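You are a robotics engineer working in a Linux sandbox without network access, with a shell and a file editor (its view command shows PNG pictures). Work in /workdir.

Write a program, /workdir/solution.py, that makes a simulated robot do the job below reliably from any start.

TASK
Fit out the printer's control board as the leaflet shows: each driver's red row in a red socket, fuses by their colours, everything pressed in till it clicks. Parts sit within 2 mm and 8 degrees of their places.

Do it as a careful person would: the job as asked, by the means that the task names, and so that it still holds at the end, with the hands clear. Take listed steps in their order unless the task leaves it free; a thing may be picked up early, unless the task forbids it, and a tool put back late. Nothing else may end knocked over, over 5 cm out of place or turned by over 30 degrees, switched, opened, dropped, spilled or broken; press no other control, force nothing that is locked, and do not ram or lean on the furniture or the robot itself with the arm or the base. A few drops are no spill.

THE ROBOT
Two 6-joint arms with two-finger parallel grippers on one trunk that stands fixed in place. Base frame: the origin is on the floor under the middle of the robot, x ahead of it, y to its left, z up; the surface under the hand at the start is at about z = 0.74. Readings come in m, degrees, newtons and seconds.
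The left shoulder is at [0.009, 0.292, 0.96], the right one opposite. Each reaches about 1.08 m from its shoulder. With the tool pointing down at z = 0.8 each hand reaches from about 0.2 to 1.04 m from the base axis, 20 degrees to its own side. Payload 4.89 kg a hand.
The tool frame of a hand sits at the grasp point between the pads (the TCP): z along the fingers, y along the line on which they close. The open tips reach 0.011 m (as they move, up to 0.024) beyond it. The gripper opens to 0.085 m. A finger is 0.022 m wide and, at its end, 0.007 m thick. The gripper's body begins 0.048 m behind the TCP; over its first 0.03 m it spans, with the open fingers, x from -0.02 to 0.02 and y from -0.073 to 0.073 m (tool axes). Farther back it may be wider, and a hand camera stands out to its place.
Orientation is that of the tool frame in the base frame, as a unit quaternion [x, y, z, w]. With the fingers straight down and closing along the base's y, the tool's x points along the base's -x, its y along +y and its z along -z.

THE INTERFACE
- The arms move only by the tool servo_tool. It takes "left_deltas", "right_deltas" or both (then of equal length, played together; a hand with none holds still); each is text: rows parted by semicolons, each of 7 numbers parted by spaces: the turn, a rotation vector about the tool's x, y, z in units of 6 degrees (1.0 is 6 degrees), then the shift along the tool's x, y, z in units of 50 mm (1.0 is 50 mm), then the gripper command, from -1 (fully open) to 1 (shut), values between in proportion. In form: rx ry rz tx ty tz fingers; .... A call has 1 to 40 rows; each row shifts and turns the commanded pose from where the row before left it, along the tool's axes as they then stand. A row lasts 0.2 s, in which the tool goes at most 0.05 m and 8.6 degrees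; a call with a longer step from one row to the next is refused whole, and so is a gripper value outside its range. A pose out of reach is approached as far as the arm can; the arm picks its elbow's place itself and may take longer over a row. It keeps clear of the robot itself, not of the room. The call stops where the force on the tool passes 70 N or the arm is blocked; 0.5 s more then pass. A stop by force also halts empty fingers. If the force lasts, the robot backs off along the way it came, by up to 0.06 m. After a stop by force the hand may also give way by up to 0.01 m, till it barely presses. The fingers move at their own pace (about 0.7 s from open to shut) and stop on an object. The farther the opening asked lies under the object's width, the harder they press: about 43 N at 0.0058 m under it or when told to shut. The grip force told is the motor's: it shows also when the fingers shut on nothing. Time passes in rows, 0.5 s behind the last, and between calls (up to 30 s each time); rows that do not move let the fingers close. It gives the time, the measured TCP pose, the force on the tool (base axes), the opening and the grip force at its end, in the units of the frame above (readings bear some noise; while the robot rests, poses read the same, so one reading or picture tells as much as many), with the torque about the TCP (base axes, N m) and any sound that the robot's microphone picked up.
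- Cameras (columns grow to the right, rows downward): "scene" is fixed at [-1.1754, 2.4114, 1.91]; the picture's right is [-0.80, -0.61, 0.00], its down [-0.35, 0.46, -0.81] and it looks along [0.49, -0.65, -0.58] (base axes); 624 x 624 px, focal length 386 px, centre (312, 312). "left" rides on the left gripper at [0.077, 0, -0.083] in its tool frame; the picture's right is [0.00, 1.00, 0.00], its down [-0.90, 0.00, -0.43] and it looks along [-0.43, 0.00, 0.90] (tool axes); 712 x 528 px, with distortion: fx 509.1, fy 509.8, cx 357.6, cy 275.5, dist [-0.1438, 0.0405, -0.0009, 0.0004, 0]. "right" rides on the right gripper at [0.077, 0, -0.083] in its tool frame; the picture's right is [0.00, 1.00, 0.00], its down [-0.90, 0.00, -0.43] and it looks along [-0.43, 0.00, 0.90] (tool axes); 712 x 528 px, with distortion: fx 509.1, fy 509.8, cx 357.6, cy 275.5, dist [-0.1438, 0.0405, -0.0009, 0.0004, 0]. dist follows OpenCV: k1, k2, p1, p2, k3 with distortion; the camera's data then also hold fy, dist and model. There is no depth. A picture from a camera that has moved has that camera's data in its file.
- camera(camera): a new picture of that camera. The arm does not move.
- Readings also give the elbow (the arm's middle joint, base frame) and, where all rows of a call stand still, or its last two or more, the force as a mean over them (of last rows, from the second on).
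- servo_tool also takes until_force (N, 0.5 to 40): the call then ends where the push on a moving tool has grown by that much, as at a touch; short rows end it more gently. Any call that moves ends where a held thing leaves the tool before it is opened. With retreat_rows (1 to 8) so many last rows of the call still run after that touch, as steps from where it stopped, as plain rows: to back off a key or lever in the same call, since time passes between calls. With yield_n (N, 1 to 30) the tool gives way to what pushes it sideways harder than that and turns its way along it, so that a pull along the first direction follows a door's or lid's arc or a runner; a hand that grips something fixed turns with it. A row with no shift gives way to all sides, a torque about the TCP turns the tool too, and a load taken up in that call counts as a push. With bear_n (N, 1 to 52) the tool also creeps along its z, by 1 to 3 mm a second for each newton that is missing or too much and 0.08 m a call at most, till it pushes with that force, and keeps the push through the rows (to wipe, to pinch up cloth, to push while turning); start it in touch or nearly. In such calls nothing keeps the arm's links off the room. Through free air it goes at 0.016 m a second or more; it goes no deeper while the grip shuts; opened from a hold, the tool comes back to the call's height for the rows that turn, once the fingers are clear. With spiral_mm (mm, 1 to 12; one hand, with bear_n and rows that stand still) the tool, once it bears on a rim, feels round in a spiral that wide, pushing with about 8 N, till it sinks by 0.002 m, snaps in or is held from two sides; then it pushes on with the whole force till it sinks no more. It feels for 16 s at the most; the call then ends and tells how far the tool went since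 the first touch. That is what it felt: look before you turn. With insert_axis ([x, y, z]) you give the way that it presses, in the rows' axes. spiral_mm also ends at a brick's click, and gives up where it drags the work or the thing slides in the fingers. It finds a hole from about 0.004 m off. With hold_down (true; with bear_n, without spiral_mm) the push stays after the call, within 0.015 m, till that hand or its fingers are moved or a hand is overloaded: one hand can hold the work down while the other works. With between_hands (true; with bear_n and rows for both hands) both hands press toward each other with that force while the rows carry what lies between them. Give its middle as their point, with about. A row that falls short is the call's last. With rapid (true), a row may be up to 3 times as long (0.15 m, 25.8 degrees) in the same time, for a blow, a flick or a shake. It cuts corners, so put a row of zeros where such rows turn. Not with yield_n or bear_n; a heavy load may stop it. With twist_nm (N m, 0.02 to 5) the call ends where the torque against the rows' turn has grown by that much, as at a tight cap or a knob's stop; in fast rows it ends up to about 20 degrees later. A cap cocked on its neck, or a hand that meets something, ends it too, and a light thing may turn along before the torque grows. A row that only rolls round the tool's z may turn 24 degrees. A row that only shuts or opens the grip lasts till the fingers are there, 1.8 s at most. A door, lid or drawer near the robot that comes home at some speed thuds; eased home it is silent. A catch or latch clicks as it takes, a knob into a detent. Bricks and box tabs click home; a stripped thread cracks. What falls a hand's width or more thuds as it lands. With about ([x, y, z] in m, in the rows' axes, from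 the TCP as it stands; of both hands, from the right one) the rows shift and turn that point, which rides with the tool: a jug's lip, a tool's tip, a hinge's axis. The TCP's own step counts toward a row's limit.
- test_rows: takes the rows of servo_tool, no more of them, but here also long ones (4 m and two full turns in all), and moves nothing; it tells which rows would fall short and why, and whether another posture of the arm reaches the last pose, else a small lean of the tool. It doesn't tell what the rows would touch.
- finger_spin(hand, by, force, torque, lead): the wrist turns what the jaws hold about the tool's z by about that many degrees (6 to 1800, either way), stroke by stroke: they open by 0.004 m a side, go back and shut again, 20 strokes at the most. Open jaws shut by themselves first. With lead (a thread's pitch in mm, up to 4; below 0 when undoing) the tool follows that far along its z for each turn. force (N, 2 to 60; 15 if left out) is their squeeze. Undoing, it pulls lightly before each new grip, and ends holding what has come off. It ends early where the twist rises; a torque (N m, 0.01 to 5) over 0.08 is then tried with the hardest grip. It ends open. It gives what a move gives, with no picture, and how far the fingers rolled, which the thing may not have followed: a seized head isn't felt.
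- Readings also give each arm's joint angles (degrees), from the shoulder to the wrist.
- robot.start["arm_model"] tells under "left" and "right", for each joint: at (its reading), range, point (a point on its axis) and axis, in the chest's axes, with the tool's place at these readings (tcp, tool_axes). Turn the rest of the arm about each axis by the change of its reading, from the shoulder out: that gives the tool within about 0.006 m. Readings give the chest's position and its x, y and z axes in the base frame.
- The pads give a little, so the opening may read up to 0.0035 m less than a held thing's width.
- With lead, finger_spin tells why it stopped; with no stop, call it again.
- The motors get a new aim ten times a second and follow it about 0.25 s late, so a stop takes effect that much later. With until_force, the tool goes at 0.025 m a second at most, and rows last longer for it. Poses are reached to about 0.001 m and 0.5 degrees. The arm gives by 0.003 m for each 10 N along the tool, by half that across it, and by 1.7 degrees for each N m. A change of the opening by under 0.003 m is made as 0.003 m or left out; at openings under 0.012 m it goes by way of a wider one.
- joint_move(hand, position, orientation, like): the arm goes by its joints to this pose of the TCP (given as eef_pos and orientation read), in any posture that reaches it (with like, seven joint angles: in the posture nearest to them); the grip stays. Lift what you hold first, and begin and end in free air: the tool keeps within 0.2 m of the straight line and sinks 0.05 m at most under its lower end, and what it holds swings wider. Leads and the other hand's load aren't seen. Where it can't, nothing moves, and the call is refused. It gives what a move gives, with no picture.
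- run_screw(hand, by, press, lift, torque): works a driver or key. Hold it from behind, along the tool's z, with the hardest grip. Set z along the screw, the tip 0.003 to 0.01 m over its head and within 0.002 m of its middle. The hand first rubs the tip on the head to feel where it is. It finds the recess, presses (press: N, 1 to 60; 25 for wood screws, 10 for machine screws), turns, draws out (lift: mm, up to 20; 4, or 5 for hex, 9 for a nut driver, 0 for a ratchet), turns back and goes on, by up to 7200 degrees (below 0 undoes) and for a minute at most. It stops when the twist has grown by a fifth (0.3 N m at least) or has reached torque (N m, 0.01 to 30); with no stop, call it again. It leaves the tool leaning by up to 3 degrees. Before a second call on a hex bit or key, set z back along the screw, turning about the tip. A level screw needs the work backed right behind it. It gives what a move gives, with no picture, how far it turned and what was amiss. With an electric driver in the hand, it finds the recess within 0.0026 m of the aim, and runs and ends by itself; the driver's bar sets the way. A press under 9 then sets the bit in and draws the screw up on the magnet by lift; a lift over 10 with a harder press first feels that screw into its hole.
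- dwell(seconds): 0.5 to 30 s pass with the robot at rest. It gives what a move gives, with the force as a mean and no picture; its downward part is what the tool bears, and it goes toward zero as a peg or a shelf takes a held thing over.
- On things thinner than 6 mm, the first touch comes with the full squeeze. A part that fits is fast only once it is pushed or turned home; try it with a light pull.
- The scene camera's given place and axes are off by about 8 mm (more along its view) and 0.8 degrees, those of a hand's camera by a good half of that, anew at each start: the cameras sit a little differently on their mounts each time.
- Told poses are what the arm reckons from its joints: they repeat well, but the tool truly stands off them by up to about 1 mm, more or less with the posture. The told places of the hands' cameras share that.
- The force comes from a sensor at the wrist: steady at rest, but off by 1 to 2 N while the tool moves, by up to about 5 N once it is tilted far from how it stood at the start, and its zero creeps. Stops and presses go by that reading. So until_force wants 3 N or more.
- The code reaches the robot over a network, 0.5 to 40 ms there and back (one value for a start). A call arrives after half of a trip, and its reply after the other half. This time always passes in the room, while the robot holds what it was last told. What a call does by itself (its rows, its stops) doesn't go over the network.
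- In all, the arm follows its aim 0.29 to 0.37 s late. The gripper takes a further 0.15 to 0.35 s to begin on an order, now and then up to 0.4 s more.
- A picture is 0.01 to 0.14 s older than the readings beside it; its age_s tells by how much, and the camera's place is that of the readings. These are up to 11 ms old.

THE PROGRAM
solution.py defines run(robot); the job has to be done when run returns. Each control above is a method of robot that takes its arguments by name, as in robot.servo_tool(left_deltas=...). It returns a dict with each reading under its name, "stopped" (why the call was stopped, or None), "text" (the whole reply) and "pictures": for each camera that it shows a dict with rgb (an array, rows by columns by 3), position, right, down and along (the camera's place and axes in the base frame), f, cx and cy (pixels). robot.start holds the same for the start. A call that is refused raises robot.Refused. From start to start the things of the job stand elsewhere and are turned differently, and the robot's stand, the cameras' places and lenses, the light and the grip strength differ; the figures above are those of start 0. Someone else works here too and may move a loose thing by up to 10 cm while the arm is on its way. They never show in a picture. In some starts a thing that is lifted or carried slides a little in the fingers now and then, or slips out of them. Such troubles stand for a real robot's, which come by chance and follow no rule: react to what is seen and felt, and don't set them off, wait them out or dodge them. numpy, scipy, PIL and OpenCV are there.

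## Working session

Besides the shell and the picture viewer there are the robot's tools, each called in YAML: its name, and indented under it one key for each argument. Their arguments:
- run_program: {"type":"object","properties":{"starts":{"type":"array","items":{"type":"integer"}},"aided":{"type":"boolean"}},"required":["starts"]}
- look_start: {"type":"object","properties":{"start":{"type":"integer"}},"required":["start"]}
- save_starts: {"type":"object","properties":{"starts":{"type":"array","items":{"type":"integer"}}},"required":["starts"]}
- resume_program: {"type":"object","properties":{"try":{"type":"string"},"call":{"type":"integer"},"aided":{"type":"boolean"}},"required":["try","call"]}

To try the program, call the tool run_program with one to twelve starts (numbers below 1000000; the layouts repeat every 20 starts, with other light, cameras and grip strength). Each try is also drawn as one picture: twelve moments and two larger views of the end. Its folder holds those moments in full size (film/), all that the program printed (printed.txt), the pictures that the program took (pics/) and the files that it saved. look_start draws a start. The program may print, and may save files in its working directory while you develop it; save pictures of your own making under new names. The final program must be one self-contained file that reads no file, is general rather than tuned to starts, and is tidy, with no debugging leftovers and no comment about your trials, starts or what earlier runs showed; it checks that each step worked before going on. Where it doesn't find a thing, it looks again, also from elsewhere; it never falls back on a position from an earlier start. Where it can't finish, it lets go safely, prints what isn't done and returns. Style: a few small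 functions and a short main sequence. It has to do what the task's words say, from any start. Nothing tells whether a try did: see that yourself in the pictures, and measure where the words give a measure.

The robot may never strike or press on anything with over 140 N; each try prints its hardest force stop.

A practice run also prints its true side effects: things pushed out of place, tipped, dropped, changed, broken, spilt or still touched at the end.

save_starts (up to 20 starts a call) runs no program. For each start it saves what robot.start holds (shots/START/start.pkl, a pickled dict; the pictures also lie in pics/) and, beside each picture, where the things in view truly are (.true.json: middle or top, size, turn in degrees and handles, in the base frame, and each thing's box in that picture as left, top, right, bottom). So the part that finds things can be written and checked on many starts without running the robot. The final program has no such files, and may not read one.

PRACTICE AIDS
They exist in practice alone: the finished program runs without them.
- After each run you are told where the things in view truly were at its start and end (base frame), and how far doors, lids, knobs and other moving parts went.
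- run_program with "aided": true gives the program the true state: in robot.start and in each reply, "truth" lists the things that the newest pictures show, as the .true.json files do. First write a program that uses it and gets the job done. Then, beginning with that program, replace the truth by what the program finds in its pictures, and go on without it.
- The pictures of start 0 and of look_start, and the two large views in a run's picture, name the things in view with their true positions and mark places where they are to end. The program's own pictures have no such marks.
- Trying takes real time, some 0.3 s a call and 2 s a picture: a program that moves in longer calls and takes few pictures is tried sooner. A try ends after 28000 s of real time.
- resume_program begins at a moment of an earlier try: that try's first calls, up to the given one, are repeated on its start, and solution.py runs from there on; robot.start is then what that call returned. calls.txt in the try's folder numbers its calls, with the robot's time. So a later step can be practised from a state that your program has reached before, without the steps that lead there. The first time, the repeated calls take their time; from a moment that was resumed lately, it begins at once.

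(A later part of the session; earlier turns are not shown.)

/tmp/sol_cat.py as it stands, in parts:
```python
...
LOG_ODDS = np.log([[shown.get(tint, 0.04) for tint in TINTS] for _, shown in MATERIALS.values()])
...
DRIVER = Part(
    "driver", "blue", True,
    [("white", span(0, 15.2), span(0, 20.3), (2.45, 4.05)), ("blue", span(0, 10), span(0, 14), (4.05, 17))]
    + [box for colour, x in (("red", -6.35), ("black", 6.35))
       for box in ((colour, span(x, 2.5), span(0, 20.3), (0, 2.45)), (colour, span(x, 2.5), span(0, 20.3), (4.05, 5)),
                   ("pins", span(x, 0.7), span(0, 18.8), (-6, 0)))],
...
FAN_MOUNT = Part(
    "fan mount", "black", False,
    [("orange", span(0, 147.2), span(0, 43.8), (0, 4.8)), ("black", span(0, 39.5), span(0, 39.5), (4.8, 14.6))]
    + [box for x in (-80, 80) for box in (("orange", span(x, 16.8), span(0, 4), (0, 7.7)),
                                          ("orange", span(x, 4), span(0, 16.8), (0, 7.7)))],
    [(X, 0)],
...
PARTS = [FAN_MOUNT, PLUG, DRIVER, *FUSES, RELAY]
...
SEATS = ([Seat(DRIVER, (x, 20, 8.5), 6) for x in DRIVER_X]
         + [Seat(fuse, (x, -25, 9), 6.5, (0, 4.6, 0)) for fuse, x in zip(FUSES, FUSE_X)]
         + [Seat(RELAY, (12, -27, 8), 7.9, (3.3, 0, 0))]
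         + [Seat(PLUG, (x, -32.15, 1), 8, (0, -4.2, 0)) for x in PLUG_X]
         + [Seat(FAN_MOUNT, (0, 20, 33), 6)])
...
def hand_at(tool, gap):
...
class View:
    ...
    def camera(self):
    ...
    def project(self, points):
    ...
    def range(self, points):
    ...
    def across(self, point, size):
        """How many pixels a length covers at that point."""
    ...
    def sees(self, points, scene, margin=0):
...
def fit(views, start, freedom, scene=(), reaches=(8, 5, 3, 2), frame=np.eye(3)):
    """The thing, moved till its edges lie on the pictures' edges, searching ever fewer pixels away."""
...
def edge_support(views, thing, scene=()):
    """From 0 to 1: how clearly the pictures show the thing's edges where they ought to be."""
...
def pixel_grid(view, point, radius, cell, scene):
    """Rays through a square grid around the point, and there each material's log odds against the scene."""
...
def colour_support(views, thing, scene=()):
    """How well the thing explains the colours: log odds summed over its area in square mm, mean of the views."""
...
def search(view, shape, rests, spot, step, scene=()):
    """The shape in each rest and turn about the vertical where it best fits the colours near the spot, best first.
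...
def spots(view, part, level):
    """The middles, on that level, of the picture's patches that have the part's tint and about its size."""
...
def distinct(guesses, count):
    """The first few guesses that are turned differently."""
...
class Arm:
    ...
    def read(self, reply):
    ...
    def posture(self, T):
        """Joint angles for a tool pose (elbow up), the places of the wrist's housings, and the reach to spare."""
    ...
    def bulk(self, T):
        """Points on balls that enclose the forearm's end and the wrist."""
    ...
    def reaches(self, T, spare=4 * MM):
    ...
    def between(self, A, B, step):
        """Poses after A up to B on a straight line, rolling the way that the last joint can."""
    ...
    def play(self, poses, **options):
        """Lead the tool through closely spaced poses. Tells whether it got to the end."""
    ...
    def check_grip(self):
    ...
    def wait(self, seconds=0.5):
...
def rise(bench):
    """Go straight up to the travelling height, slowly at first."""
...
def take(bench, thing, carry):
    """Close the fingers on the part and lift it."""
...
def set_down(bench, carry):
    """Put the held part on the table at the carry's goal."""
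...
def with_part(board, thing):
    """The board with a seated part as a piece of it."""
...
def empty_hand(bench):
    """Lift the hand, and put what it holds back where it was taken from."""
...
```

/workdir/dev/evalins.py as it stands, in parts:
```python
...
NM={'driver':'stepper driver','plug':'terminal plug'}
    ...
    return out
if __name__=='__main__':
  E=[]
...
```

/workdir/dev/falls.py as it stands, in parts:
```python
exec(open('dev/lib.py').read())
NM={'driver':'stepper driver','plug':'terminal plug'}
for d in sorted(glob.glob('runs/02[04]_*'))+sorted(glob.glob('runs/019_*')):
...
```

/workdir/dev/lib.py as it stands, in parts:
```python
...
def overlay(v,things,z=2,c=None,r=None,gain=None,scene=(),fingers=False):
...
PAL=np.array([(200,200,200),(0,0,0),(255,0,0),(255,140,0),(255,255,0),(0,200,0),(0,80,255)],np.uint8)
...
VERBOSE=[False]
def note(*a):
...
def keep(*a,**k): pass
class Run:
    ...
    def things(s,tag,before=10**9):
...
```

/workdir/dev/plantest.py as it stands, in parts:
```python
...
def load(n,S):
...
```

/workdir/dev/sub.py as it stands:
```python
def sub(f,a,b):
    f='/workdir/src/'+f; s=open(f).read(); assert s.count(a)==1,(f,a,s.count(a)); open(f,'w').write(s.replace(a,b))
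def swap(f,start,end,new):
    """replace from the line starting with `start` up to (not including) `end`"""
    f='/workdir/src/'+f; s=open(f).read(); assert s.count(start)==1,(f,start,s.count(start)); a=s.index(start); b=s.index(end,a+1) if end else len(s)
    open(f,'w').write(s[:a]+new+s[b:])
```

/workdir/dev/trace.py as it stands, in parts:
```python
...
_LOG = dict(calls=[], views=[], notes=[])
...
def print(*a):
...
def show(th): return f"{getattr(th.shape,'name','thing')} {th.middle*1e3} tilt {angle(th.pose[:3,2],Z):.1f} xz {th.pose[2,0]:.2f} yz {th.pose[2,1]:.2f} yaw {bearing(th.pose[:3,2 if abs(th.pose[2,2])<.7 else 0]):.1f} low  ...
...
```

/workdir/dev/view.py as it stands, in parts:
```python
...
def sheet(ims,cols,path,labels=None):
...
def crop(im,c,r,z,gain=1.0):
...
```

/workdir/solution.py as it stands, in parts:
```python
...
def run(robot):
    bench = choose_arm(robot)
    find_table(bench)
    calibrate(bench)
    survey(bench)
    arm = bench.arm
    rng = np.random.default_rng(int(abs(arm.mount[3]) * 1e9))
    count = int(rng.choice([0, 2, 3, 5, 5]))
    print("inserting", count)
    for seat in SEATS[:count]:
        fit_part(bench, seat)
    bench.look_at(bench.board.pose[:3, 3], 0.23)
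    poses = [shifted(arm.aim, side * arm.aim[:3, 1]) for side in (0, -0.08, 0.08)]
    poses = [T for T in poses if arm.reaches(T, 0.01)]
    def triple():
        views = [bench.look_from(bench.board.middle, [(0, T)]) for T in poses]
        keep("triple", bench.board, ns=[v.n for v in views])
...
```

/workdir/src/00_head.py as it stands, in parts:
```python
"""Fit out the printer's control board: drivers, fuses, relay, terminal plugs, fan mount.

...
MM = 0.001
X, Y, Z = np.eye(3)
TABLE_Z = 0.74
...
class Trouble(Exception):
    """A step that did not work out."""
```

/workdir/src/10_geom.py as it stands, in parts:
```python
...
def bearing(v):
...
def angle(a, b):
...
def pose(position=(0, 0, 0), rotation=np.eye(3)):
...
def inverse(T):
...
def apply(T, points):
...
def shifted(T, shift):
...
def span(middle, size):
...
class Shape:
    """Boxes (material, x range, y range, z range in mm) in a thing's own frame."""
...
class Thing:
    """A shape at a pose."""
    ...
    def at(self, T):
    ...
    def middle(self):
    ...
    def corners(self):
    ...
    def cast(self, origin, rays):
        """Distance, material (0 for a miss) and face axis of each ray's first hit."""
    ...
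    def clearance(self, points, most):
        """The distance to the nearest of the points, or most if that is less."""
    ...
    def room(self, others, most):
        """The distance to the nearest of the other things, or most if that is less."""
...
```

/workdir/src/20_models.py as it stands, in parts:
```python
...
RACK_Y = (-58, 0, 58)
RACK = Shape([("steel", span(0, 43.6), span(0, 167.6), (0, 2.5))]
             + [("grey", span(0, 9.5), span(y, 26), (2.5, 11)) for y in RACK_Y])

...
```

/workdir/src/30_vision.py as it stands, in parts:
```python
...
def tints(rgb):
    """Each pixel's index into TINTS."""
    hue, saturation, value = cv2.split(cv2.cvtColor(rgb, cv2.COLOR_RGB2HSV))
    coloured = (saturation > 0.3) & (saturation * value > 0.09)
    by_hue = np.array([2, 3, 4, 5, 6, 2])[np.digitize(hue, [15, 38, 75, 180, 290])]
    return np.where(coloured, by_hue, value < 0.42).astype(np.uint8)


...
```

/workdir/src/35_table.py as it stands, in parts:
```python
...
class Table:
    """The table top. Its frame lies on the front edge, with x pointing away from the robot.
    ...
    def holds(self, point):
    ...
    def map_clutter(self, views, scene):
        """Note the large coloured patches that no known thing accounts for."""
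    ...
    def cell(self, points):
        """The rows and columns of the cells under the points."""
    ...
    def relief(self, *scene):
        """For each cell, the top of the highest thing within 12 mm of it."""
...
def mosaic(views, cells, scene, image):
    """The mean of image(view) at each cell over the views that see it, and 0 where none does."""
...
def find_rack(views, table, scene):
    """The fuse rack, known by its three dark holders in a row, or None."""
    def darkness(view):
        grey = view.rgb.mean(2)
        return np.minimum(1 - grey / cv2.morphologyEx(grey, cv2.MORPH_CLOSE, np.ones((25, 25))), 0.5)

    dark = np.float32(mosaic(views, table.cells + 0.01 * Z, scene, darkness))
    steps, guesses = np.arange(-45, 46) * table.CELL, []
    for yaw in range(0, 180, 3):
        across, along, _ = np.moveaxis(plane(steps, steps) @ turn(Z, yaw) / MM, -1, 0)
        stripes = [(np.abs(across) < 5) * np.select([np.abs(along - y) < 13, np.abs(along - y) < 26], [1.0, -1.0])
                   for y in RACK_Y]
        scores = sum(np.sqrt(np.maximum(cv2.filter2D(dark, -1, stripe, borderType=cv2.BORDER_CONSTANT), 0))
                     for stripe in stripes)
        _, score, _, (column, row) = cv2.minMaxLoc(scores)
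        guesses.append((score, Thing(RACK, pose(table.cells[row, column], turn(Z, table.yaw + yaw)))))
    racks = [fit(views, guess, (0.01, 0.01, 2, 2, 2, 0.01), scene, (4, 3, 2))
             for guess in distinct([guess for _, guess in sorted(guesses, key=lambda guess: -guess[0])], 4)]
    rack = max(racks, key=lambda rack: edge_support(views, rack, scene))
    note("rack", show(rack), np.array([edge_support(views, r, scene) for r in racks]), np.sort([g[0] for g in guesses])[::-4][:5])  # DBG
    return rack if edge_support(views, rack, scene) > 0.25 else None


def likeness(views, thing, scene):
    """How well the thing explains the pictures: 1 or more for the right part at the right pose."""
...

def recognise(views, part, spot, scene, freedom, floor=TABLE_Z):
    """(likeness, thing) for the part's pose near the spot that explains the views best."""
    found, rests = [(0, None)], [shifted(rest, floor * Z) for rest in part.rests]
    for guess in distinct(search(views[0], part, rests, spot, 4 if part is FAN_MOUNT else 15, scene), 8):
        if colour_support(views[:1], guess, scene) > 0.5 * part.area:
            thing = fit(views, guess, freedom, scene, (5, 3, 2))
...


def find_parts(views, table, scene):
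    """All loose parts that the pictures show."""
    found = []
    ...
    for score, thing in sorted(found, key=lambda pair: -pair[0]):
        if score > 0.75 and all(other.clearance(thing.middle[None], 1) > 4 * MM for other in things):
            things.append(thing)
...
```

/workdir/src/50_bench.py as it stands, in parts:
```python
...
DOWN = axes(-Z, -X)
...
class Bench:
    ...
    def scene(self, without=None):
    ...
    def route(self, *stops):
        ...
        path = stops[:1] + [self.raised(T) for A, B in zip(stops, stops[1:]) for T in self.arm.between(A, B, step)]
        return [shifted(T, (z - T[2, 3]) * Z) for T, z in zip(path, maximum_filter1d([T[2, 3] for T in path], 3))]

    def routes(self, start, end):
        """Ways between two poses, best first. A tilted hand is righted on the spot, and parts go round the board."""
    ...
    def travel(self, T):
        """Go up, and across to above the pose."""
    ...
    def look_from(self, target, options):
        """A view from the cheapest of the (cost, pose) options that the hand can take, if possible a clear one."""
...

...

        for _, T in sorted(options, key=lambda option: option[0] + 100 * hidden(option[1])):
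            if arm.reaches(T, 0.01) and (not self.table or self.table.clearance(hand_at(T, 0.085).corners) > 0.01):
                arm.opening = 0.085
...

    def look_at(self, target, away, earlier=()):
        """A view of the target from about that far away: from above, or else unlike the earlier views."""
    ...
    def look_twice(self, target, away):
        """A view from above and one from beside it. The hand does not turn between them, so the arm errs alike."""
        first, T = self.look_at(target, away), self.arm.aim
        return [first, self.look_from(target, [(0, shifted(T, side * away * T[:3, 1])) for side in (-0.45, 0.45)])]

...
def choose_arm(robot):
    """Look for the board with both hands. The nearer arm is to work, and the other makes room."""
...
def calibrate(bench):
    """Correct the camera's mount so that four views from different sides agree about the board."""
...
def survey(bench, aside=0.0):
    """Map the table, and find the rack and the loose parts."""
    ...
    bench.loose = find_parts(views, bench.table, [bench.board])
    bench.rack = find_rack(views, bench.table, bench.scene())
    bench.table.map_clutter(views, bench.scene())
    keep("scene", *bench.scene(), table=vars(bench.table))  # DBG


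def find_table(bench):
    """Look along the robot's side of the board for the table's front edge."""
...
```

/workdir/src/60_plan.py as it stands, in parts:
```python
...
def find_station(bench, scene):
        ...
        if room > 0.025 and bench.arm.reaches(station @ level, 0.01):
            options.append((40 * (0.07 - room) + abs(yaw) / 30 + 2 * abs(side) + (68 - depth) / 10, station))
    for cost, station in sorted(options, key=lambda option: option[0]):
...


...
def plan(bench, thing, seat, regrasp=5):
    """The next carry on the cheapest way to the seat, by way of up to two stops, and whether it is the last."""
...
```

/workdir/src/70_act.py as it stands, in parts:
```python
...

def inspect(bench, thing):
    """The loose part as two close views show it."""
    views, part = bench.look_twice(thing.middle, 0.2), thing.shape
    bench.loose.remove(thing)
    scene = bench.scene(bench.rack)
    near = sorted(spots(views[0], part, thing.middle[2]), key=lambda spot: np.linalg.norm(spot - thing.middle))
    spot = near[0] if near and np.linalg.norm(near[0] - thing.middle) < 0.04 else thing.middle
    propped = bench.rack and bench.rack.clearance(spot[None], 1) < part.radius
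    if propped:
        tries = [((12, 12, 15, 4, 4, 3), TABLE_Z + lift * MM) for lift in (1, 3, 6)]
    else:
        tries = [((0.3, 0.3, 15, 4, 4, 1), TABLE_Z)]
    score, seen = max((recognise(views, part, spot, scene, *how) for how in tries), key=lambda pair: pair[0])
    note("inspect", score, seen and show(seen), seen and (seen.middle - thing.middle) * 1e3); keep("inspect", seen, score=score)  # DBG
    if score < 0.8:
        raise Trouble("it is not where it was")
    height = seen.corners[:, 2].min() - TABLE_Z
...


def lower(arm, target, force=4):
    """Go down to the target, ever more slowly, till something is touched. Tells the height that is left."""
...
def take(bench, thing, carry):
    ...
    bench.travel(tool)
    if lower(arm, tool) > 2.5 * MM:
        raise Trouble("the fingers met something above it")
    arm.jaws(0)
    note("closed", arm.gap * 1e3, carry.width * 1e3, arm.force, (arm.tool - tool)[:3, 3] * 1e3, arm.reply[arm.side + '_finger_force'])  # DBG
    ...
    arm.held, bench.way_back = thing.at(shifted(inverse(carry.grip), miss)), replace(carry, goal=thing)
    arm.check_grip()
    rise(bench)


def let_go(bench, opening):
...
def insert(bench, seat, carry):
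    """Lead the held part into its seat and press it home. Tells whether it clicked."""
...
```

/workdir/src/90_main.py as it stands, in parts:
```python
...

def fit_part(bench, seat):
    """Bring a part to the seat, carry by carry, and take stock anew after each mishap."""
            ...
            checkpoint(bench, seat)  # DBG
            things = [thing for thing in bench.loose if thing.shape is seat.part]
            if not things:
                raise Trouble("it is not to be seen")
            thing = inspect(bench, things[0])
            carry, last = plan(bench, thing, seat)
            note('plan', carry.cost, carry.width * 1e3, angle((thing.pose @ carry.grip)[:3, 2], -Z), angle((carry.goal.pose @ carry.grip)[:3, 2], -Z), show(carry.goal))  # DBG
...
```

```bash
cd /workdir; cat > /tmp/ed.py <<'E'
exec(open('dev/sub.py').read())
sub('50_bench.py','''        return [shifted(T, (z - T[2, 3]) * Z) for T, z in zip(path, maximum_filter1d([T[2, 3] for T in path], 3))]''',
'''        heights = maximum_filter1d([T[2, 3] for T in path], 3)
        return [shifted(T, (z - T[2, 3]) * Z) for T, z in zip(path, heights)] + stops[-1:]''')
E
python3 /tmp/ed.py
cat > dev/pathtest.py <<'E'
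exec(open('dev/plantest.py').read().split("def simulate")[0])
import os
def carries(n,S):
    f=f'/tmp/carries_{n}.pkl'
    b=load(n,S); out=[]
    for seat in SEATS:
        c=[t for t in b.loose if t.shape is seat.part]
        if not c: continue
        th=c[0]
        for k in range(5):
            try: carry,last=plan(b,th,seat)
            except Trouble: b.loose.remove(th); break
            b.loose.remove(th); yield b,seat,th,carry,last
            if last: b.board=with_part(b.board,carry.goal); break
            th=carry.goal; b.loose.append(th)
ALL=pickle.load(open('dev/scenes.pkl','rb'))
for n in map(int,sys.argv[1:]):
    H=[];rows=0;worst=1;bad=0;T=0;im=None
    for b,seat,th,carry,last in carries(n,ALL[n]):
        arm=b.arm; arm.aim=arm.tool=th.pose@carry.grip; arm.gap=carry.width; arm.held=th.at(inverse(carry.grip)); arm.path=[]
        t=time.time(); rise(b); k=len(arm.path); b.travel(carry.goal.pose@carry.grip); T+=time.time()-t
        P=arm.path[k:]; rows+=len(arm.path); bad+=not all(arm.reaches(p,0) for p in P)
        for p in P:
            part=arm.held.at(p@arm.held.pose); low=part.corners[:,2].min()
            hit=min(s.cast(part.middle,-Z[None])[0,0] for s in b.scene()); H.append(low-max(part.middle[2]-hit,TABLE_Z))
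        for A,B in zip(P,P[1:]):
            for p in arm.between(A,B,0.008):
                worst=min(worst,arm.held.at(p@arm.held.pose).room(b.scene(),0.02),hand_at(p,arm.gap).room(b.scene(),0.02),b.table.clearance(hand_at(p,arm.gap).points))
        if im is None: im=cv2.applyColorMap(np.uint8(np.clip((b.table.relief(*b.scene())-TABLE_Z)*2500,0,255)),cv2.COLORMAP_BONE)
        r,c=b.table.cell(np.array([apply(p,arm.held.middle) for p in P]))
        for a,q,z in zip(r,c,H[-len(P):]): cv2.circle(im,(int(q),int(a)),1,(0,255,0) if z<0.02 else (255,255,0) if z<0.04 else (255,0,0),-1)
        arm.held=None
    print(n,'rows',rows,'fall mm 50/75/90/max',(np.percentile(H,[50,75,90,100])*1e3).round(),'clear',round(worst*1e3,1),'unreach',bad,'cpu',round(T,1),flush=True)
    cv2.imwrite(f'v/path_{n}.png',cv2.resize(im[::-1,::-1,::-1],None,fx=1.6,fy=1.6,interpolation=0))
E
export OMP_NUM_THREADS=1 OPENBLAS_NUM_THREADS=1
python3 dev/pathtest.py 0 21 & python3 dev/pathtest.py 5 37; wait
python3 -c "
import cv2,numpy as np
I=[cv2.imread(f'v/path_{n}.png') for n in (0,21,5,37)]; h=min(i.shape[0] for i in I); I=[i[-h:] for i in I]
cv2.imwrite('v/a.png',np.vstack([np.hstack(I[:2]),np.hstack(I[2:])]))"
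```

```text
5 rows 987 fall mm 50/75/90/max [ 12.  21.  49. 103.] clear 10.0 unreach 0 cpu 2.1
0 rows 990 fall mm 50/75/90/max [13. 21. 37. 96.] clear 10.0 unreach 0 cpu 2.2
37 rows 1183 fall mm 50/75/90/max [ 11.  20.  44. 103.] clear 10.0 unreach 0 cpu 2.5
21 rows 1011 fall mm 50/75/90/max [ 19.  57.  74. 103.] clear 10.0 unreach 0 cpu 2.3
```

View /workdir/v/a.png

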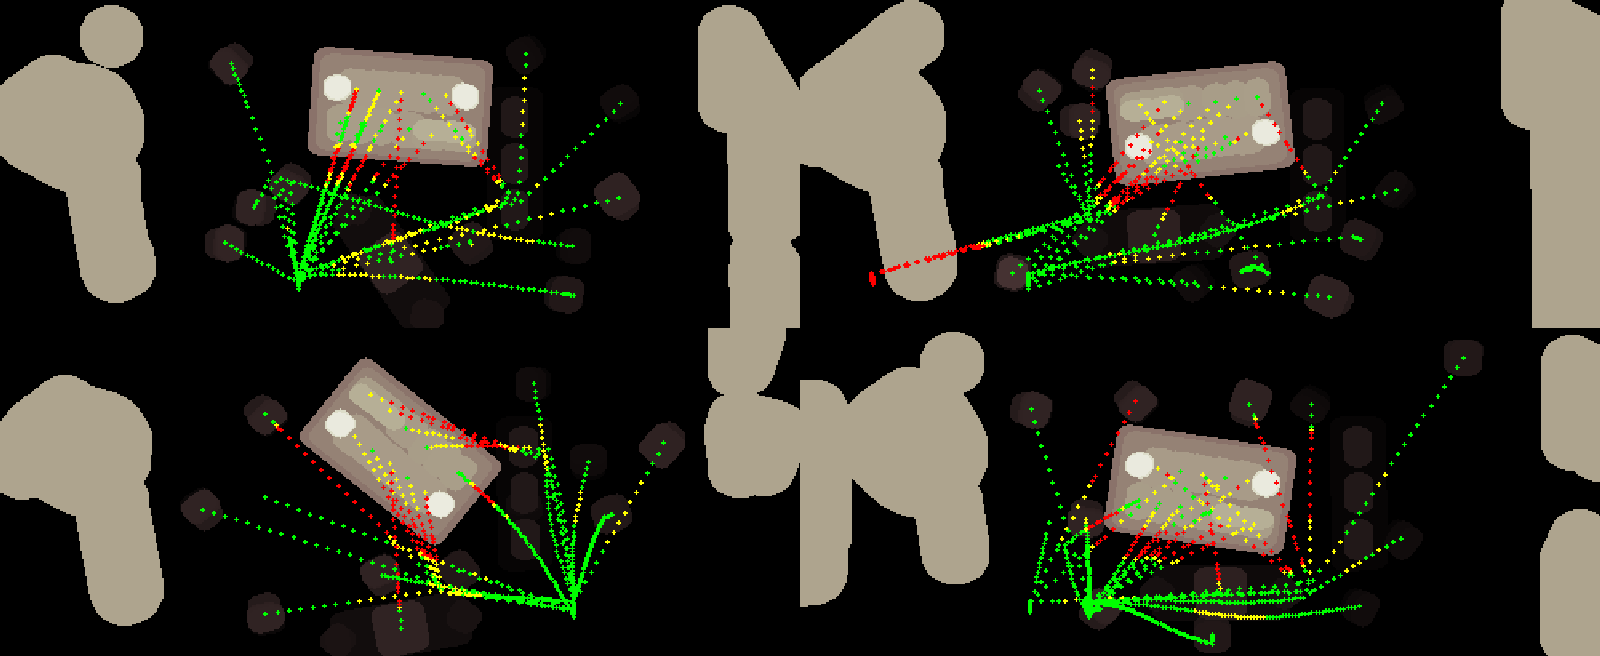

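```bash
cd /workdir; cat > dev/recog.py <<'E'
# all survey candidates of the given runs with features and truth labels -> /tmp/cands_X.pkl
exec(open('dev/evalins.py').read().split("if __name__")[0])
STRONG=LOG_ODDS[:,0]<-1
def share(views,thing,scene):
    tot=n=0
    for view in views:
        cell=thing.shape.radius/24
        rays,ev=pixel_grid(view,thing.middle,24,view.across(thing.middle,cell),scene)
        m=thing.cast(view.camera[:3,3],rays.reshape(-1,3))[1].astype(int); hit=np.flatnonzero(m)
        tot+=ev.reshape(len(ev),-1)[m[hit],hit].sum(); n+=3.2*STRONG[m].sum()
    return tot/max(n,1)
out=[]
for name in sys.argv[2:]:
    R=Run(name)
    for n0 in [n[0] for n in R.log['notes'] if n[1]=='scene'][:1 if name[:3]!='020' else 4]:
        views=[R.view(k) for k in R.ns if k<=n0][-6:]; board=R.things('scene',n0)[0]; table=Table(views,board)
        for part,view in product(PARTS,views):
            TR=R.calls[view.n-1][2].get('truth',[])
            for spot in spots(view,part,TABLE_Z+7*MM):
                if table.holds(spot) and view.sees(spot[None],[board],12)[0]:
                    s,th=recognise([view],part,spot,[board],(1,1,10,2,2,0.5))
                    if not th: continue
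                    d=min([np.linalg.norm(np.array(t['centre'][:2])-th.middle[:2]) for t in TR if t['name']==NM.get(part.name,part.name)],default=1)
                    dany=min([(np.linalg.norm(np.array(t['centre'][:2])-th.middle[:2]),t['name']) for t in TR],default=(1,''))
                    out.append((name,view.n,part.name,th.pose,s,edge_support([view],th,[board]),share([view],th,[board]),d,dany))
pickle.dump(out,open(f'/tmp/cands_{sys.argv[1]}.pkl','wb'))
E
export OMP_NUM_THREADS=1 OPENBLAS_NUM_THREADS=1
(time python3 dev/recog.py a 024_start13 022_start24 022_start32 023_start35 023_start38 020_start9) 2>&1 | grep real & python3 dev/recog.py b 022_start21 022_start23 022_start26 022_start28 022_start33 022_start34 023_start36 024_start8; wait
cat > /tmp/a.py <<'E'
import pickle,numpy as np
np.set_printoptions(precision=2,suppress=True)
C=pickle.load(open('/tmp/cands_a.pkl','rb'))+pickle.load(open('/tmp/cands_b.pkl','rb'))
for nm in sorted({c[2] for c in C}):
    P=np.array([c[4:7] for c in C if c[2]==nm and c[7]<0.008]); print(nm,len(P),'pos p2/p10/p50',np.percentile(P,[2,10,50],axis=0).T.tolist().__repr__()[:0],*np.percentile(P,[2,10,50],axis=0).T)
    N=sorted([c for c in C if c[2]==nm and c[7]>=0.008],key=lambda c:-c[5]-0.5*min(c[6],1))
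    print('   neg',len(N),[(c[0][4:],c[1],*np.round(c[4:7],2).tolist(),c[8][1][:9],round(float(c[8][0])*1e3)) for c in N[:4]])
E
python3 /tmp/a.py
```

```text
real	3m43.458s
blue fuse 36 pos p2/p10/p50  [0.92 1.07 1.19] [0.53 0.71 0.84] [0.72 0.83 0.92]
   neg 152 [('start38', 43, 0.94, 0.61, 0.83, 'stepper d', 5), ('start28', 34, 0.81, 0.61, 0.81, 'stepper d', 4), ('start34', 29, 0.91, 0.55, 0.87, 'stepper d', 10), ('start38', 26, 0.62, 0.5, 0.95, 'stepper d', 7)]
driver 160 pos p2/p10/p50  [0.74 0.82 0.98] [0.54 0.65 0.72] [0.37 0.51 0.78]
   neg 36 [('start38', 36, 0.69, 0.51, 0.72, 'blue fuse', 3), ('start26', 42, 0.71, 0.49, 0.55, 'blue fuse', 2), ('start35', 38, 0.58, 0.41, 0.7, 'blue fuse', 5), ('start33', 29, 0.62, 0.51, 0.43, 'blue fuse', 4)]
fan mount 28 pos p2/p10/p50  [0.86 0.94 1.11] [0.6  0.68 0.76] [0.44 0.5  0.79]
   neg 20 [('start8', 32, 0.51, 0.21, 0.69, 'relay', 62), ('start9', 360, 0.54, 0.25, 0.55, 'shipping ', 62), ('start8', 29, 0.53, 0.18, 0.63, 'relay', 68), ('start24', 33, 0.49, 0.18, 0.54, 'shipping ', 57)]
plug 63 pos p2/p10/p50  [1.08 1.11 1.23] [0.58 0.62 0.74] [0.72 0.76 0.84]
   neg 0 []
red fuse 38 pos p2/p10/p50  [0.98 1.07 1.14] [0.64 0.68 0.79] [0.77 0.85 0.92]
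   neg 6 [('start38', 43, 0.73, 0.61, 0.28, 'stepper d', 4), ('start33', 29, 0.67, 0.59, 0.16, 'stepper d', 2), ('start23', 29, 0.65, 0.56, 0.22, 'stepper d', 5), ('start23', 38, 0.55, 0.49, 0.27, 'stepper d', 3)]
relay 31 pos p2/p10/p50  [0.9  0.99 1.13] [0.53 0.61 0.73] [0.49 0.6  0.87]
   neg 67 [('start32', 38, 1.18, 0.71, 0.79, 'relay', 9), ('start38', 30, 0.81, 0.55, 0.94, 'fan mount', 15), ('start33', 29, 0.88, 0.58, 0.83, 'fan mount', 16), ('start8', 29, 0.76, 0.49, 0.83, 'fan mount', 17)]
yellow fuse 41 pos p2/p10/p50  [0.89 1.07 1.18] [0.68 0.72 0.81] [0.42 0.84 0.95]
   neg 26 [('start21', 43, 0.6, 0.51, 0.47, 'stepper d', 9), ('start9', 28, 0.56, 0.48, 0.47, 'stepper d', 6), ('start21', 40, 0.59, 0.48, 0.43, 'stepper d', 4), ('start9', 40, 0.54, 0.44, 0.48, 'stepper d', 11)]
```

```bash
cd /workdir; cat > /tmp/a.py <<'E'
exec(open('dev/recog.py').read().split("out=[]\nfor name")[0])
R=Run('023_start38'); v=R.view(39); c=v.project(np.array([.929,-.248,.745])).astype(int)
hsv=cv2.cvtColor(v.rgb,cv2.COLOR_RGB2HSV); print(hsv[c[1]-8:c[1]+9:4,c[0]-8:c[0]+9:4,1], hsv[c[1],c[0]+4])
for name in ('023_start38','022_start24','024_start13','022_start21','022_start34','023_start35'):
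    R=Run(name); n0=[n[0] for n in R.log['notes'] if n[1]=='scene'][0]; out=[]
    for k in [k for k in R.ns if k<=n0][-6:]:
        v=R.view(k); hsv=cv2.cvtColor(v.rgb,cv2.COLOR_RGB2HSV); m=cv2.erode(np.uint8((v.tint==0)&(hsv[...,2]>0.7)),np.ones((9,9)))>0; out.append(np.percentile(hsv[...,1][m],[50,90,99]).round(2).tolist())
    print(name,np.round(out,2).tolist())
R=Run('020_start9'); board=R.things('scene',378)[0]
for k in [k for k in R.ns if 357<=k<=378]:
    v=R.view(k)
    for t in R.calls[k-1][2]['truth']:
        if t['name']=='stepper driver' and t['tilt']>170:
            s,th=recognise([v],DRIVER,np.array(t['centre']),[board],(1,1,10,2,2,.5)); print(k,round(s,2),th and (show(th),round(edge_support([v],th,[board]),2),round(share([v],th,[board]),2)),[np.round(np.linalg.norm(s-t['centre'])*1e3) for s in spots(v,DRIVER,.747)])
R=Run('024_start13')
for nt in [n for n in R.log['notes'] if n[1]=='inspect' and n[3]['score']<0.8 and n[2]]:
    th=Thing(by[nt[2][0][0]],nt[2][0][2]); V=[R.view(k) for k in [k for k in R.ns if k<=nt[0]][-2:]]; print(nt[0],th.shape.name,'%.2f %.2f %.2f'%(nt[3]['score'],edge_support(V,th),share(V,th,[])),end=' | ')
for name in ('022_start23','023_start38','024_start3','024_start8','024_start11'):
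  R=Run(name); print('\n',name)
  for nt in [n for n in R.log['notes'] if n[1]=='inspect' and n[3]['score']<0.8 and n[2]]:
    th=Thing(by[nt[2][0][0]],nt[2][0][2]); V=[R.view(k) for k in [k for k in R.ns if k<=nt[0]][-2:]]; print(nt[0],th.shape.name,'%.2f %.2f %.2f'%(nt[3]['score'],edge_support(V,th),share(V,th,[])),end=' | ')
E
python3 /tmp/a.py
```

```text
[[0.075 0.296 0.305 0.318 0.349]
 [0.111 0.276 0.299 0.301 0.313]
 [0.046 0.29  0.286 0.291 0.302]
 [0.083 0.202 0.288 0.293 0.295]
 [0.14  0.074 0.274 0.284 0.286]] [354.809   0.291   1.164]
023_start38 [[0.01, 0.02, 0.06], [0.01, 0.02, 0.13], [0.01, 0.03, 0.29], [0.01, 0.03, 0.28], [0.01, 0.02, 0.07], [0.01, 0.02, 0.12]]
022_start24 [[0.02, 0.03, 0.06], [0.01, 0.03, 0.05], [0.01, 0.02, 0.12], [0.01, 0.04, 0.28], [0.02, 0.03, 0.13], [0.02, 0.04, 0.13]]
024_start13 [[0.01, 0.02, 0.03], [0.01, 0.02, 0.09], [0.01, 0.09, 0.27], [0.01, 0.03, 0.28], [0.01, 0.03, 0.12], [0.01, 0.02, 0.12]]
022_start21 [[0.01, 0.02, 0.05], [0.01, 0.02, 0.03], [0.01, 0.02, 0.29], [0.01, 0.02, 0.29], [0.01, 0.03, 0.06], [0.01, 0.03, 0.04]]
022_start34 [[0.03, 0.05, 0.08], [0.01, 0.04, 0.05], [0.01, 0.03, 0.05], [0.02, 0.04, 0.29], [0.02, 0.04, 0.08], [0.02, 0.05, 0.08]]
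023_start35 [[0.02, 0.04, 0.08], [0.01, 0.03, 0.07], [0.01, 0.04, 0.29], [0.01, 0.03, 0.28], [0.02, 0.04, 0.06], [0.01, 0.04, 0.07]]
357 0.63 ('driver [720.105 -79.622 751.511] tilt 179.6 xz -0.01 yz -0.00 yaw 18.8 low -0.0', np.float64(0.54), np.float64(0.44)) [np.float64(243.0), np.float64(199.0), np.float64(177.0), np.float64(152.0), np.float64(133.0), np.float64(9.0)]
360 0 None [np.float64(9.0)]
363 0 None []
367 0 None [np.float64(363.0)]
370 0 None [np.float64(362.0)]
374 0 None [np.float64(345.0), np.float64(341.0), np.float64(233.0), np.float64(122.0), np.float64(134.0), np.float64(153.0), np.float64(178.0)]
378 0 None [np.float64(332.0)]
62 driver 0.76 0.58 0.61 | 135 driver 0.79 0.63 0.53 | 180 driver 0.77 0.61 0.61 | 238 driver 0.76 0.53 0.85 | 245 driver 0.70 0.55 0.50 | 279 driver 0.74 0.54 0.70 | 329 driver 0.68 0.57 0.36 | 385 driver 0.78 0.54 0.88 | 392 driver 0.68 0.64 0.48 | 442 driver 0.74 0.57 0.60 | 486 driver 0.71 0.57 0.48 | 616 driver 0.74 0.56 0.59 | 650 driver 0.76 0.62 0.47 | 981 plug 0.64 0.56 0.29 | 
 022_start23
77 fan mount 0.36 0.05 0.74 | 119 relay 0.50 0.20 0.63 | 
 023_start38
96 fan mount 0.49 0.23 0.62 | 
 024_start3

 024_start8
111 driver 0.77 0.57 0.68 | 
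 024_start11
```

```bash
cd /workdir; cat > /tmp/ed.py <<'E'
exec(open('dev/sub.py').read())
sub('30_vision.py','(saturation > 0.3)','(saturation > 0.22)')
E
python3 /tmp/ed.py; cat > dev/onboard.py <<'E'
exec(open('dev/lib.py').read())
NM={'driver':'stepper driver','plug':'terminal plug'}; by={p.name:p for p in PARTS}
def cases(pattern):
    for d in sorted(glob.glob('runs/'+pattern)):
        R=Run(d.split('/')[-1]); N=R.log['notes']; prev=None; drop=None
        for nt in N:
            if nt[1]=='drop': drop=Thing(by[nt[2][0][0]],nt[2][0][2])
            if nt[1]=='triple':
                if drop:
                    tr=lambda n:[t for k in n[3]['ns'] for t in R.calls[k-1][2].get('truth',[]) if t['name']==NM.get(drop.shape.name,drop.shape.name)]
                    new=[t for t in tr(nt) if not any(np.linalg.norm(np.subtract(t['centre'],o['centre']))<0.004 for o in tr(prev))]
                    new.sort(key=lambda t:np.linalg.norm(t['centre']-drop.middle))
                    yield R,drop,prev,nt,new[0] if new else None
                prev=nt; drop=None
if __name__=='__main__':
    ims=[];lab=[];tot=0
    for R,drop,prev,nt,t in cases(sys.argv[1]):
        tot+=1
        if t and t['centre'][2]>0.785 and drop.shape is not FAN_MOUNT:
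            v=R.view(nt[3]['ns'][0]); c=v.project(np.array(t['centre']))
            ims+=[overlay(v,[],z=2,c=c,r=55),crop(PAL[v.tint],c,55,2)]; lab+=[f"{R.start} {drop.shape.name} tilt {t['tilt']}",'']
    print(tot,len(ims)//2); sheet(ims,8,'v/a.png',lab)
E
python3 dev/onboard.py '024_*'
```

```text
41 11
```

View /workdir/v/a.png

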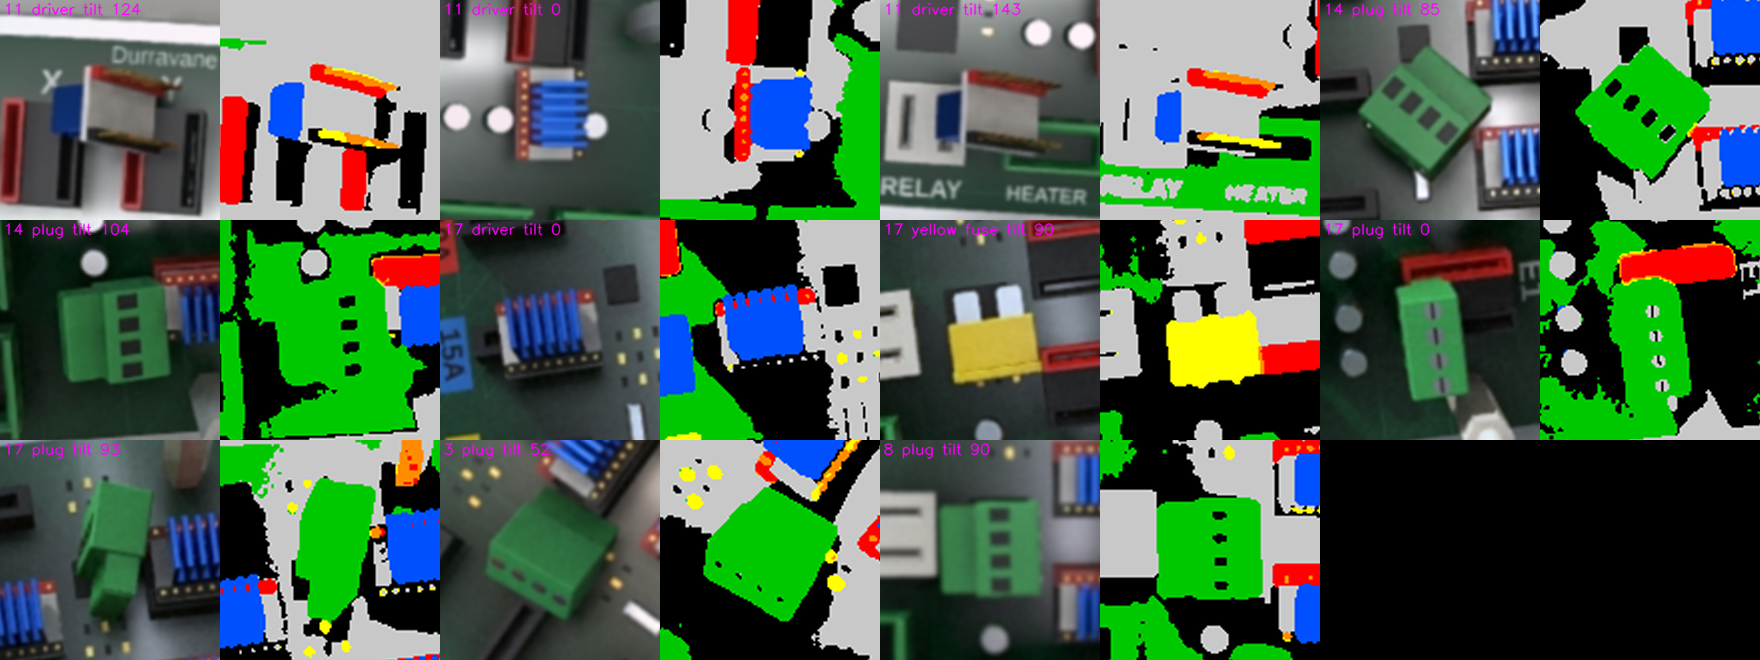

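```bash
cd /workdir; cat > /tmp/a.py <<'E'
exec(open('dev/plantest.py').read().split("def simulate")[0])
ALL=pickle.load(open('dev/scenes.pkl','rb'))
for n in (32,21,33,34,5):
    b=load(n,ALL[n]); bad=[]
    for depth,side in product((0.02,0.2,0.3,0.38,0.41),(-0.42,-0.2,0,0.15,0.3,0.45)):
        p=apply(b.table.pose,np.array([depth,side,0.007])); b.arm.aim=b.arm.tool=pose(b.board.middle+0.2*Z,DOWN)
        try: v=b.look_at(p,0.2)
        except Trouble: bad.append((depth,side,1)); continue
        try: b.look_twice(p,0.2)
        except Trouble: bad.append((depth,side,2))
    print(n,bad,b.table.pose[:2,3])
E
python3 /tmp/a.py
```

```text
32 [] [ 0.599 -0.187]
21 [(0.38, 0.45, 1), (0.41, -0.42, 2), (0.41, 0, 2), (0.41, 0.3, 2), (0.41, 0.45, 1)] [ 0.648 -0.172]
33 [(0.41, 0.3, 2)] [ 0.597 -0.191]
34 [] [0.538 0.377]
5 [] [0.504 0.339]
```

```bash
cd /workdir; cat > /tmp/a.py <<'E'
exec(open('dev/plantest.py').read().split("def simulate")[0])
ALL=pickle.load(open('dev/scenes.pkl','rb'))
b=load(32,ALL[32]); R=Run('022_start32')
print([l for l in open(R.dir+'/printed.txt') if 'view' in l])
p=np.array([.97,.046,.747])
for k in range(105,118):
  if R.calls[k][0]=='camera':
    T=R.view(k+1).tool; b.arm.aim=b.arm.tool=T
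    v=b.look_at(p,0.2); T=b.arm.aim
    print(k,T[:3,3],angle(T[:3,2],-Z),bearing(T[:3,1]),[(b.arm.reaches(P,0.01),round(b.arm.posture(P)[2],3),b.arm.posture(P)[0].round(),round(b.table.clearance(hand_at(P,.085).corners),3)) for P in [shifted(T,s*T[:3,1]) for s in(-.09,.09)]])
E
python3 /tmp/a.py
```

```text
['[110] driver [970.66  45.44 747.24] tilt 101.5 xz 0.98 yz 0.01 yaw 87.2 low -0.2 there is no view of the place\n']
105 [0.931 0.024 0.874] 19.999999999999975 -60.000000000000036 [(np.False_, np.float64(0.019), array([  24.,   70.,   25.,  115.,   88., -174.]), np.float64(0.12)), (np.False_, np.float64(0.009), array([  13.,   74.,   17.,  111.,   84., -164.]), np.float64(0.053))]
109 [0.931 0.024 0.874] 19.999999999999975 -60.000000000000036 [(np.False_, np.float64(0.019), array([  24.,   70.,   25.,  115.,   88., -174.]), np.float64(0.12)), (np.False_, np.float64(0.009), array([  13.,   74.,   17.,  111.,   84., -164.]), np.float64(0.053))]
113 [0.931 0.024 0.874] 19.999999999999975 -60.000000000000036 [(np.False_, np.float64(0.019), array([  24.,   70.,   25.,  115.,   88., -174.]), np.float64(0.12)), (np.False_, np.float64(0.009), array([  13.,   74.,   17.,  111.,   84., -164.]), np.float64(0.053))]
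116 [0.931 0.024 0.874] 19.999999999999975 -60.000000000000036 [(np.False_, np.float64(0.019), array([  24.,   70.,   25.,  115.,   88., -174.]), np.float64(0.12)), (np.False_, np.float64(0.009), array([  13.,   74.,   17.,  111.,   84., -164.]), np.float64(0.053))]Traceback (most recent call last):
  File "/tmp/a.py", line 7, in <module>
    if R.calls[k][0]=='camera':
       ~~~~~~~^^^
IndexError: list index out of range
```

```bash
cd /workdir; cat > /tmp/ed.py <<'E'
exec(open('dev/sub.py').read())
sub('20_models.py','RACK = Shape([("steel", span(0, 43.6), span(0, 167.6), (0, 2.5))]\n             + [("grey", span(0, 9.5), span(y, 26), (2.5, 11)) for y in RACK_Y])',
 'RACK = Shape([("steel", span(0, 43.6), span(0, 167.6), (-1, 0))] + [("grey", span(0, 9.5), span(y, 26), (0, 11)) for y in RACK_Y])')
swap('35_table.py','def recognise(','def find_parts','''def recognise(views, part, spot, scene, freedom):
    """(likeness, thing) for the part's pose near the spot that explains the views best, or (0, None)."""
    found, rests = [(0, None)], [shifted(rest, TABLE_Z * Z) for rest in part.rests]
    for guess in distinct(search(views[0], part, rests, spot, 4 if part is FAN_MOUNT else 15, scene), 8):
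        if colour_support(views[:1], guess, scene) > 0.3 * part.area:
            thing = fit(views, guess, freedom, scene, (5, 3, 2))
            if edge_support(views, thing, scene) > 0.42:
                found.append((likeness(views, thing, scene), thing))
    return max(found, key=lambda pair: pair[0])


''')
sub('35_table.py','if score > 0.75 and all(','if thing and all(')
sub('50_bench.py','''        return [first, self.look_from(target, [(0, shifted(T, side * away * T[:3, 1])) for side in (-0.45, 0.45)])]''',
'''        steps = away * np.array([0.45 * X, -0.45 * X, 0.3 * Y, -0.3 * Y]) @ (T @ self.arm.lens)[:3, :3].T
        return [first, self.look_from(target, [(rank, shifted(T, step)) for rank, step in enumerate(steps)])]''')
sub('50_bench.py','self.table.clearance(hand_at(T, 0.085).corners) > 0.01','self.table.clearance(np.r_[hand_at(T, 0.085).corners, arm.bulk(T)]) > 0.01')
sub('60_plan.py','abs(yaw) / 30 + 2 * abs(side)','abs(yaw) / 30 + 5 * abs(side)')
swap('70_act.py','def inspect(','def lower(','''def inspect(bench, thing):
    """The loose part as two close views show it."""
    views, part = bench.look_twice(thing.middle, 0.2), thing.shape
    bench.loose.remove(thing)
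    near = sorted(spots(views[0], part, thing.middle[2]), key=lambda spot: np.linalg.norm(spot - thing.middle))
    spot = near[0] if near and np.linalg.norm(near[0] - thing.middle) < 0.04 else thing.middle
    score, seen = recognise(views, part, spot, [bench.board, *bench.loose], (0.3, 0.3, 15, 4, 4, 1.5))
    note("inspect", score, seen and show(seen), seen and (seen.middle - thing.middle) * 1e3); keep("inspect", seen, score=score)  # DBG
    if not seen:
        bench.failures.append(pose(thing.middle))
        raise Trouble("it is not where it was")
    bench.loose.insert(0, seen.at(shifted(seen.pose, (TABLE_Z - seen.corners[:, 2].min()) * Z)))
    return bench.loose[0]


''')
sub('70_act.py','''    if lower(arm, tool) > 2.5 * MM:
        raise Trouble("the fingers met something above it")
''','''    bench.failures.append(tool)
    if lower(arm, tool) > 3.5 * MM:
        raise Trouble("the fingers met something above it")
''')
sub('70_act.py','''    arm.check_grip()
    rise(bench)
''','''    arm.check_grip()
    rise(bench)
    bench.failures.pop()
''')
sub('90_main.py','''            things = [thing for thing in bench.loose if thing.shape is seat.part]
            if not things:
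                raise Trouble("it is not to be seen")
            thing = inspect(bench, things[0])
''','''            thing = inspect(bench, next_thing(bench, seat.part))
''')
sub('90_main.py','def fit_part(bench, seat):','''def next_thing(bench, part):
    """Of the loose parts of that kind, the one that has given least trouble and lies most in the way."""
    def rank(thing):
        troubles = sum(np.linalg.norm(T[:3, 3] - thing.middle) < 0.03 for T in bench.failures)
        return troubles, max(apply(inverse(bench.table.pose), thing.middle)[0], 0.08)

    things = [thing for thing in bench.loose if thing.shape is part]
    if not things:
        raise Trouble("it is not to be seen")
    return min(things, key=rank)


def fit_part(bench, seat):''')
E
python3 /tmp/ed.py; cat > /tmp/a.py <<'E'
exec(open('dev/lib.py').read()); VERBOSE[0]=True
for name in sys.argv[1:]:
    R=Run(name); n0=[n[0] for n in R.log['notes'] if n[1]=='scene'][0]; views=[R.view(k) for k in R.ns if k<=n0][-6:]; th=R.things('scene',n0); board=th[0]
    loose=[t for t in th if hasattr(t.shape,'name')]; table=Table(views,board); print(name,end=' '); find_rack(views,table,[board]+loose)
E
python3 /tmp/a.py 022_start24 022_start26 020_start5 023_start37 024_start13| cut -c1-170
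```

```text
022_start24 rack thing [884.634 143.105 745.   ] tilt 0.0 xz -0.00 yz 0.00 yaw 114.1 low -1.0 [0.129 0.139 0.105 0.09 ] [11.355  9.68   9.392  9.22   9.126]
022_start26 rack thing [ 801.755 -321.652  745.001] tilt 0.0 xz -0.00 yz -0.00 yaw 89.9 low -1.0 [0.142 0.403 0.149 0.147] [11.013 10.329  9.819  9.499  9.34 ]
020_start5 rack thing [757.649 373.907 745.001] tilt 0.0 xz -0.00 yz -0.00 yaw 135.4 low -1.0 [0.139 0.415 0.112 0.122] [11.057 10.227  9.275  8.707  8.488]
023_start37 rack thing [ 801.878 -320.344  744.999] tilt 0.0 xz 0.00 yz -0.00 yaw 90.9 low -1.0 [0.382 0.153 0.126 0.11 ] [11.064  9.827  9.175  8.993  8.769]
024_start13 rack thing [ 739.417 -361.255  745.004] tilt 0.0 xz -0.00 yz -0.00 yaw 93.0 low -1.0 [0.451 0.104 0.058 0.124] [12.229 10.878  9.35   8.903  8.731]
```

```bash
cd /workdir; cat > /tmp/ed.py <<'E'
exec(open('dev/sub.py').read())
sub('35_table.py','dark = np.float32(mosaic(views, table.cells + 0.01 * Z, scene, darkness))','dark = np.float32(mosaic(views, table.cells + 0.01 * Z, scene, darkness) * (table.free > 0.04))')
sub('35_table.py','key=lambda guess: -guess[0])], 4)]','key=lambda guess: -guess[0])], 5)]')
sub('50_bench.py','''    bench.rack = find_rack(views, bench.table, bench.scene())
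    bench.table.map_clutter(views, bench.scene())
''','''    bench.table.map_clutter(views, bench.scene())
    bench.rack = find_rack(views, bench.table, bench.scene())
''')
E
python3 /tmp/ed.py; sed -i "s/print(name,end=' ');/table.map_clutter(views,[board]+loose); print(name,end=' ');/" /tmp/a.py;  python3 /tmp/a.py 022_start24 022_start26 020_start5 023_start37 024_start13 022_start31 023_start35 024_start3| cut -c1-170 | sed 's/tilt.*yaw//'
cat > dev/e8.py <<'E'
def run(robot):
    bench = choose_arm(robot)
    find_table(bench)
    calibrate(bench)
    survey(bench)
    arm = bench.arm
    rng = np.random.default_rng(int(abs(arm.mount[3]) * 1e9))
    count = int(rng.choice([0, 2, 3, 5]))
    print("inserting", count)
    for seat in SEATS[:count]:
        fit_part(bench, seat)
    bench.look_at(bench.board.pose[:3, 3], 0.23)
    poses = [shifted(arm.aim, side * arm.aim[:3, 1]) for side in (0, -0.08, 0.08)]
    poses = [T for T in poses if arm.reaches(T, 0.01)]
    CUBE = Shape([("grey", span(0, 22), span(0, 22), span(0, 22))]); known = []
    def triple():
        views = []; fresh = []
        for T in poses:
            views.append(bench.look_from(bench.board.middle, [(0, T)]))
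            for t in robot.camera(camera=arm.side)["truth"] if False else _LOG['calls'][-1][2]["truth"]:
                c = np.array(t['centre'])
                if max(t['size']) < 0.04 and c[2] > 0.785 and not any(np.linalg.norm(c - k) < 0.004 for k in known):
                    known.append(c); fresh.append(c)
        keep("triple", bench.board, ns=[v.n for v in views])
        return fresh
    triple()
    for seat in SEATS[count:]:
        try:
            for _ in range(4):
                thing = inspect(bench, next_thing(bench, seat.part))
                carry, last = plan(bench, thing, seat)
                take(bench, thing, carry)
                if last: break
                set_down(bench, carry)
            path = next(bench.routes(arm.aim, carry.goal.pose @ carry.grip))
            near = [k for k, T in enumerate(path[:-3]) if (np.abs(apply(inverse(bench.board.pose) @ T, arm.held.middle)[:2]) < (0.095, 0.05)).all()] or [len(path) - 4]
            k = int(rng.choice(near)); split = lambda P: [Q for A, B in zip([arm.aim] + P, P) for Q in arm.between(A, B, 0.02)]
            arm.play(split(path[:k])); held, arm.held = arm.held, None
            arm.opening = carry.opening + 0.006
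            arm.play(split(path[k:k + 1]))
            arm.wait(1.0)
            keep("drop", held.at(arm.tool @ held.pose))
            print("dropped", seat.part.name)
            rise(bench)
            bench.loose += [Thing(CUBE, pose(c)) for c in triple()]
        except Trouble as t:
            print(seat.part.name, t)
            empty_hand(bench)
            cubes = [t for t in bench.loose if t.shape is CUBE]
            survey(bench); bench.loose += cubes
E
dev/mk.sh dev/e8.py
```

```text
022_start24 rack thing [ 754.502 -351.902  745.001]  96.3 low -1.0 [0.352 0.105 0.131 0.077 0.075] [9.537 9.271 9.133 8.961 8.735]
022_start26 rack thing [ 801.755 -321.652  745.001]  89.9 low -1.0 [0.403 0.145 0.121 0.147 0.105] [10.891  9.708  9.479  9.109  8.834]
020_start5 rack thing [757.649 373.907 745.001]  135.4 low -1.0 [0.415 0.09  0.084 0.074 0.116] [10.914  9.524  7.87   7.674  7.632]
023_start37 rack thing [ 801.878 -320.344  744.999]  90.9 low -1.0 [0.382 0.126 0.135 0.166 0.124] [11.064  9.731  9.141  8.559  8.255]
024_start13 rack thing [ 739.417 -361.255  745.004]  93.0 low -1.0 [0.451 0.058 0.085 0.124] [12.229 10.878  8.96   8.746  8.52 ]
022_start31 rack thing [ 855.852 -365.797  745.   ]  89.8 low -1.0 [0.393 0.145 0.133 0.126 0.14 ] [12.373 10.239  9.687  9.582  9.473]
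023_start35 rack thing [ 825.616 -399.777  745.003]  91.3 low -1.0 [0.415 0.1   0.115 0.114 0.088] [11.873 10.554  9.724  9.217  8.8  ]
024_start3 rack thing [ 802.676 -321.913  745.001]  90.1 low -1.0 [0.498 0.125 0.123 0.1   0.138] [12.528 11.195  9.641  9.068  8.626]
```

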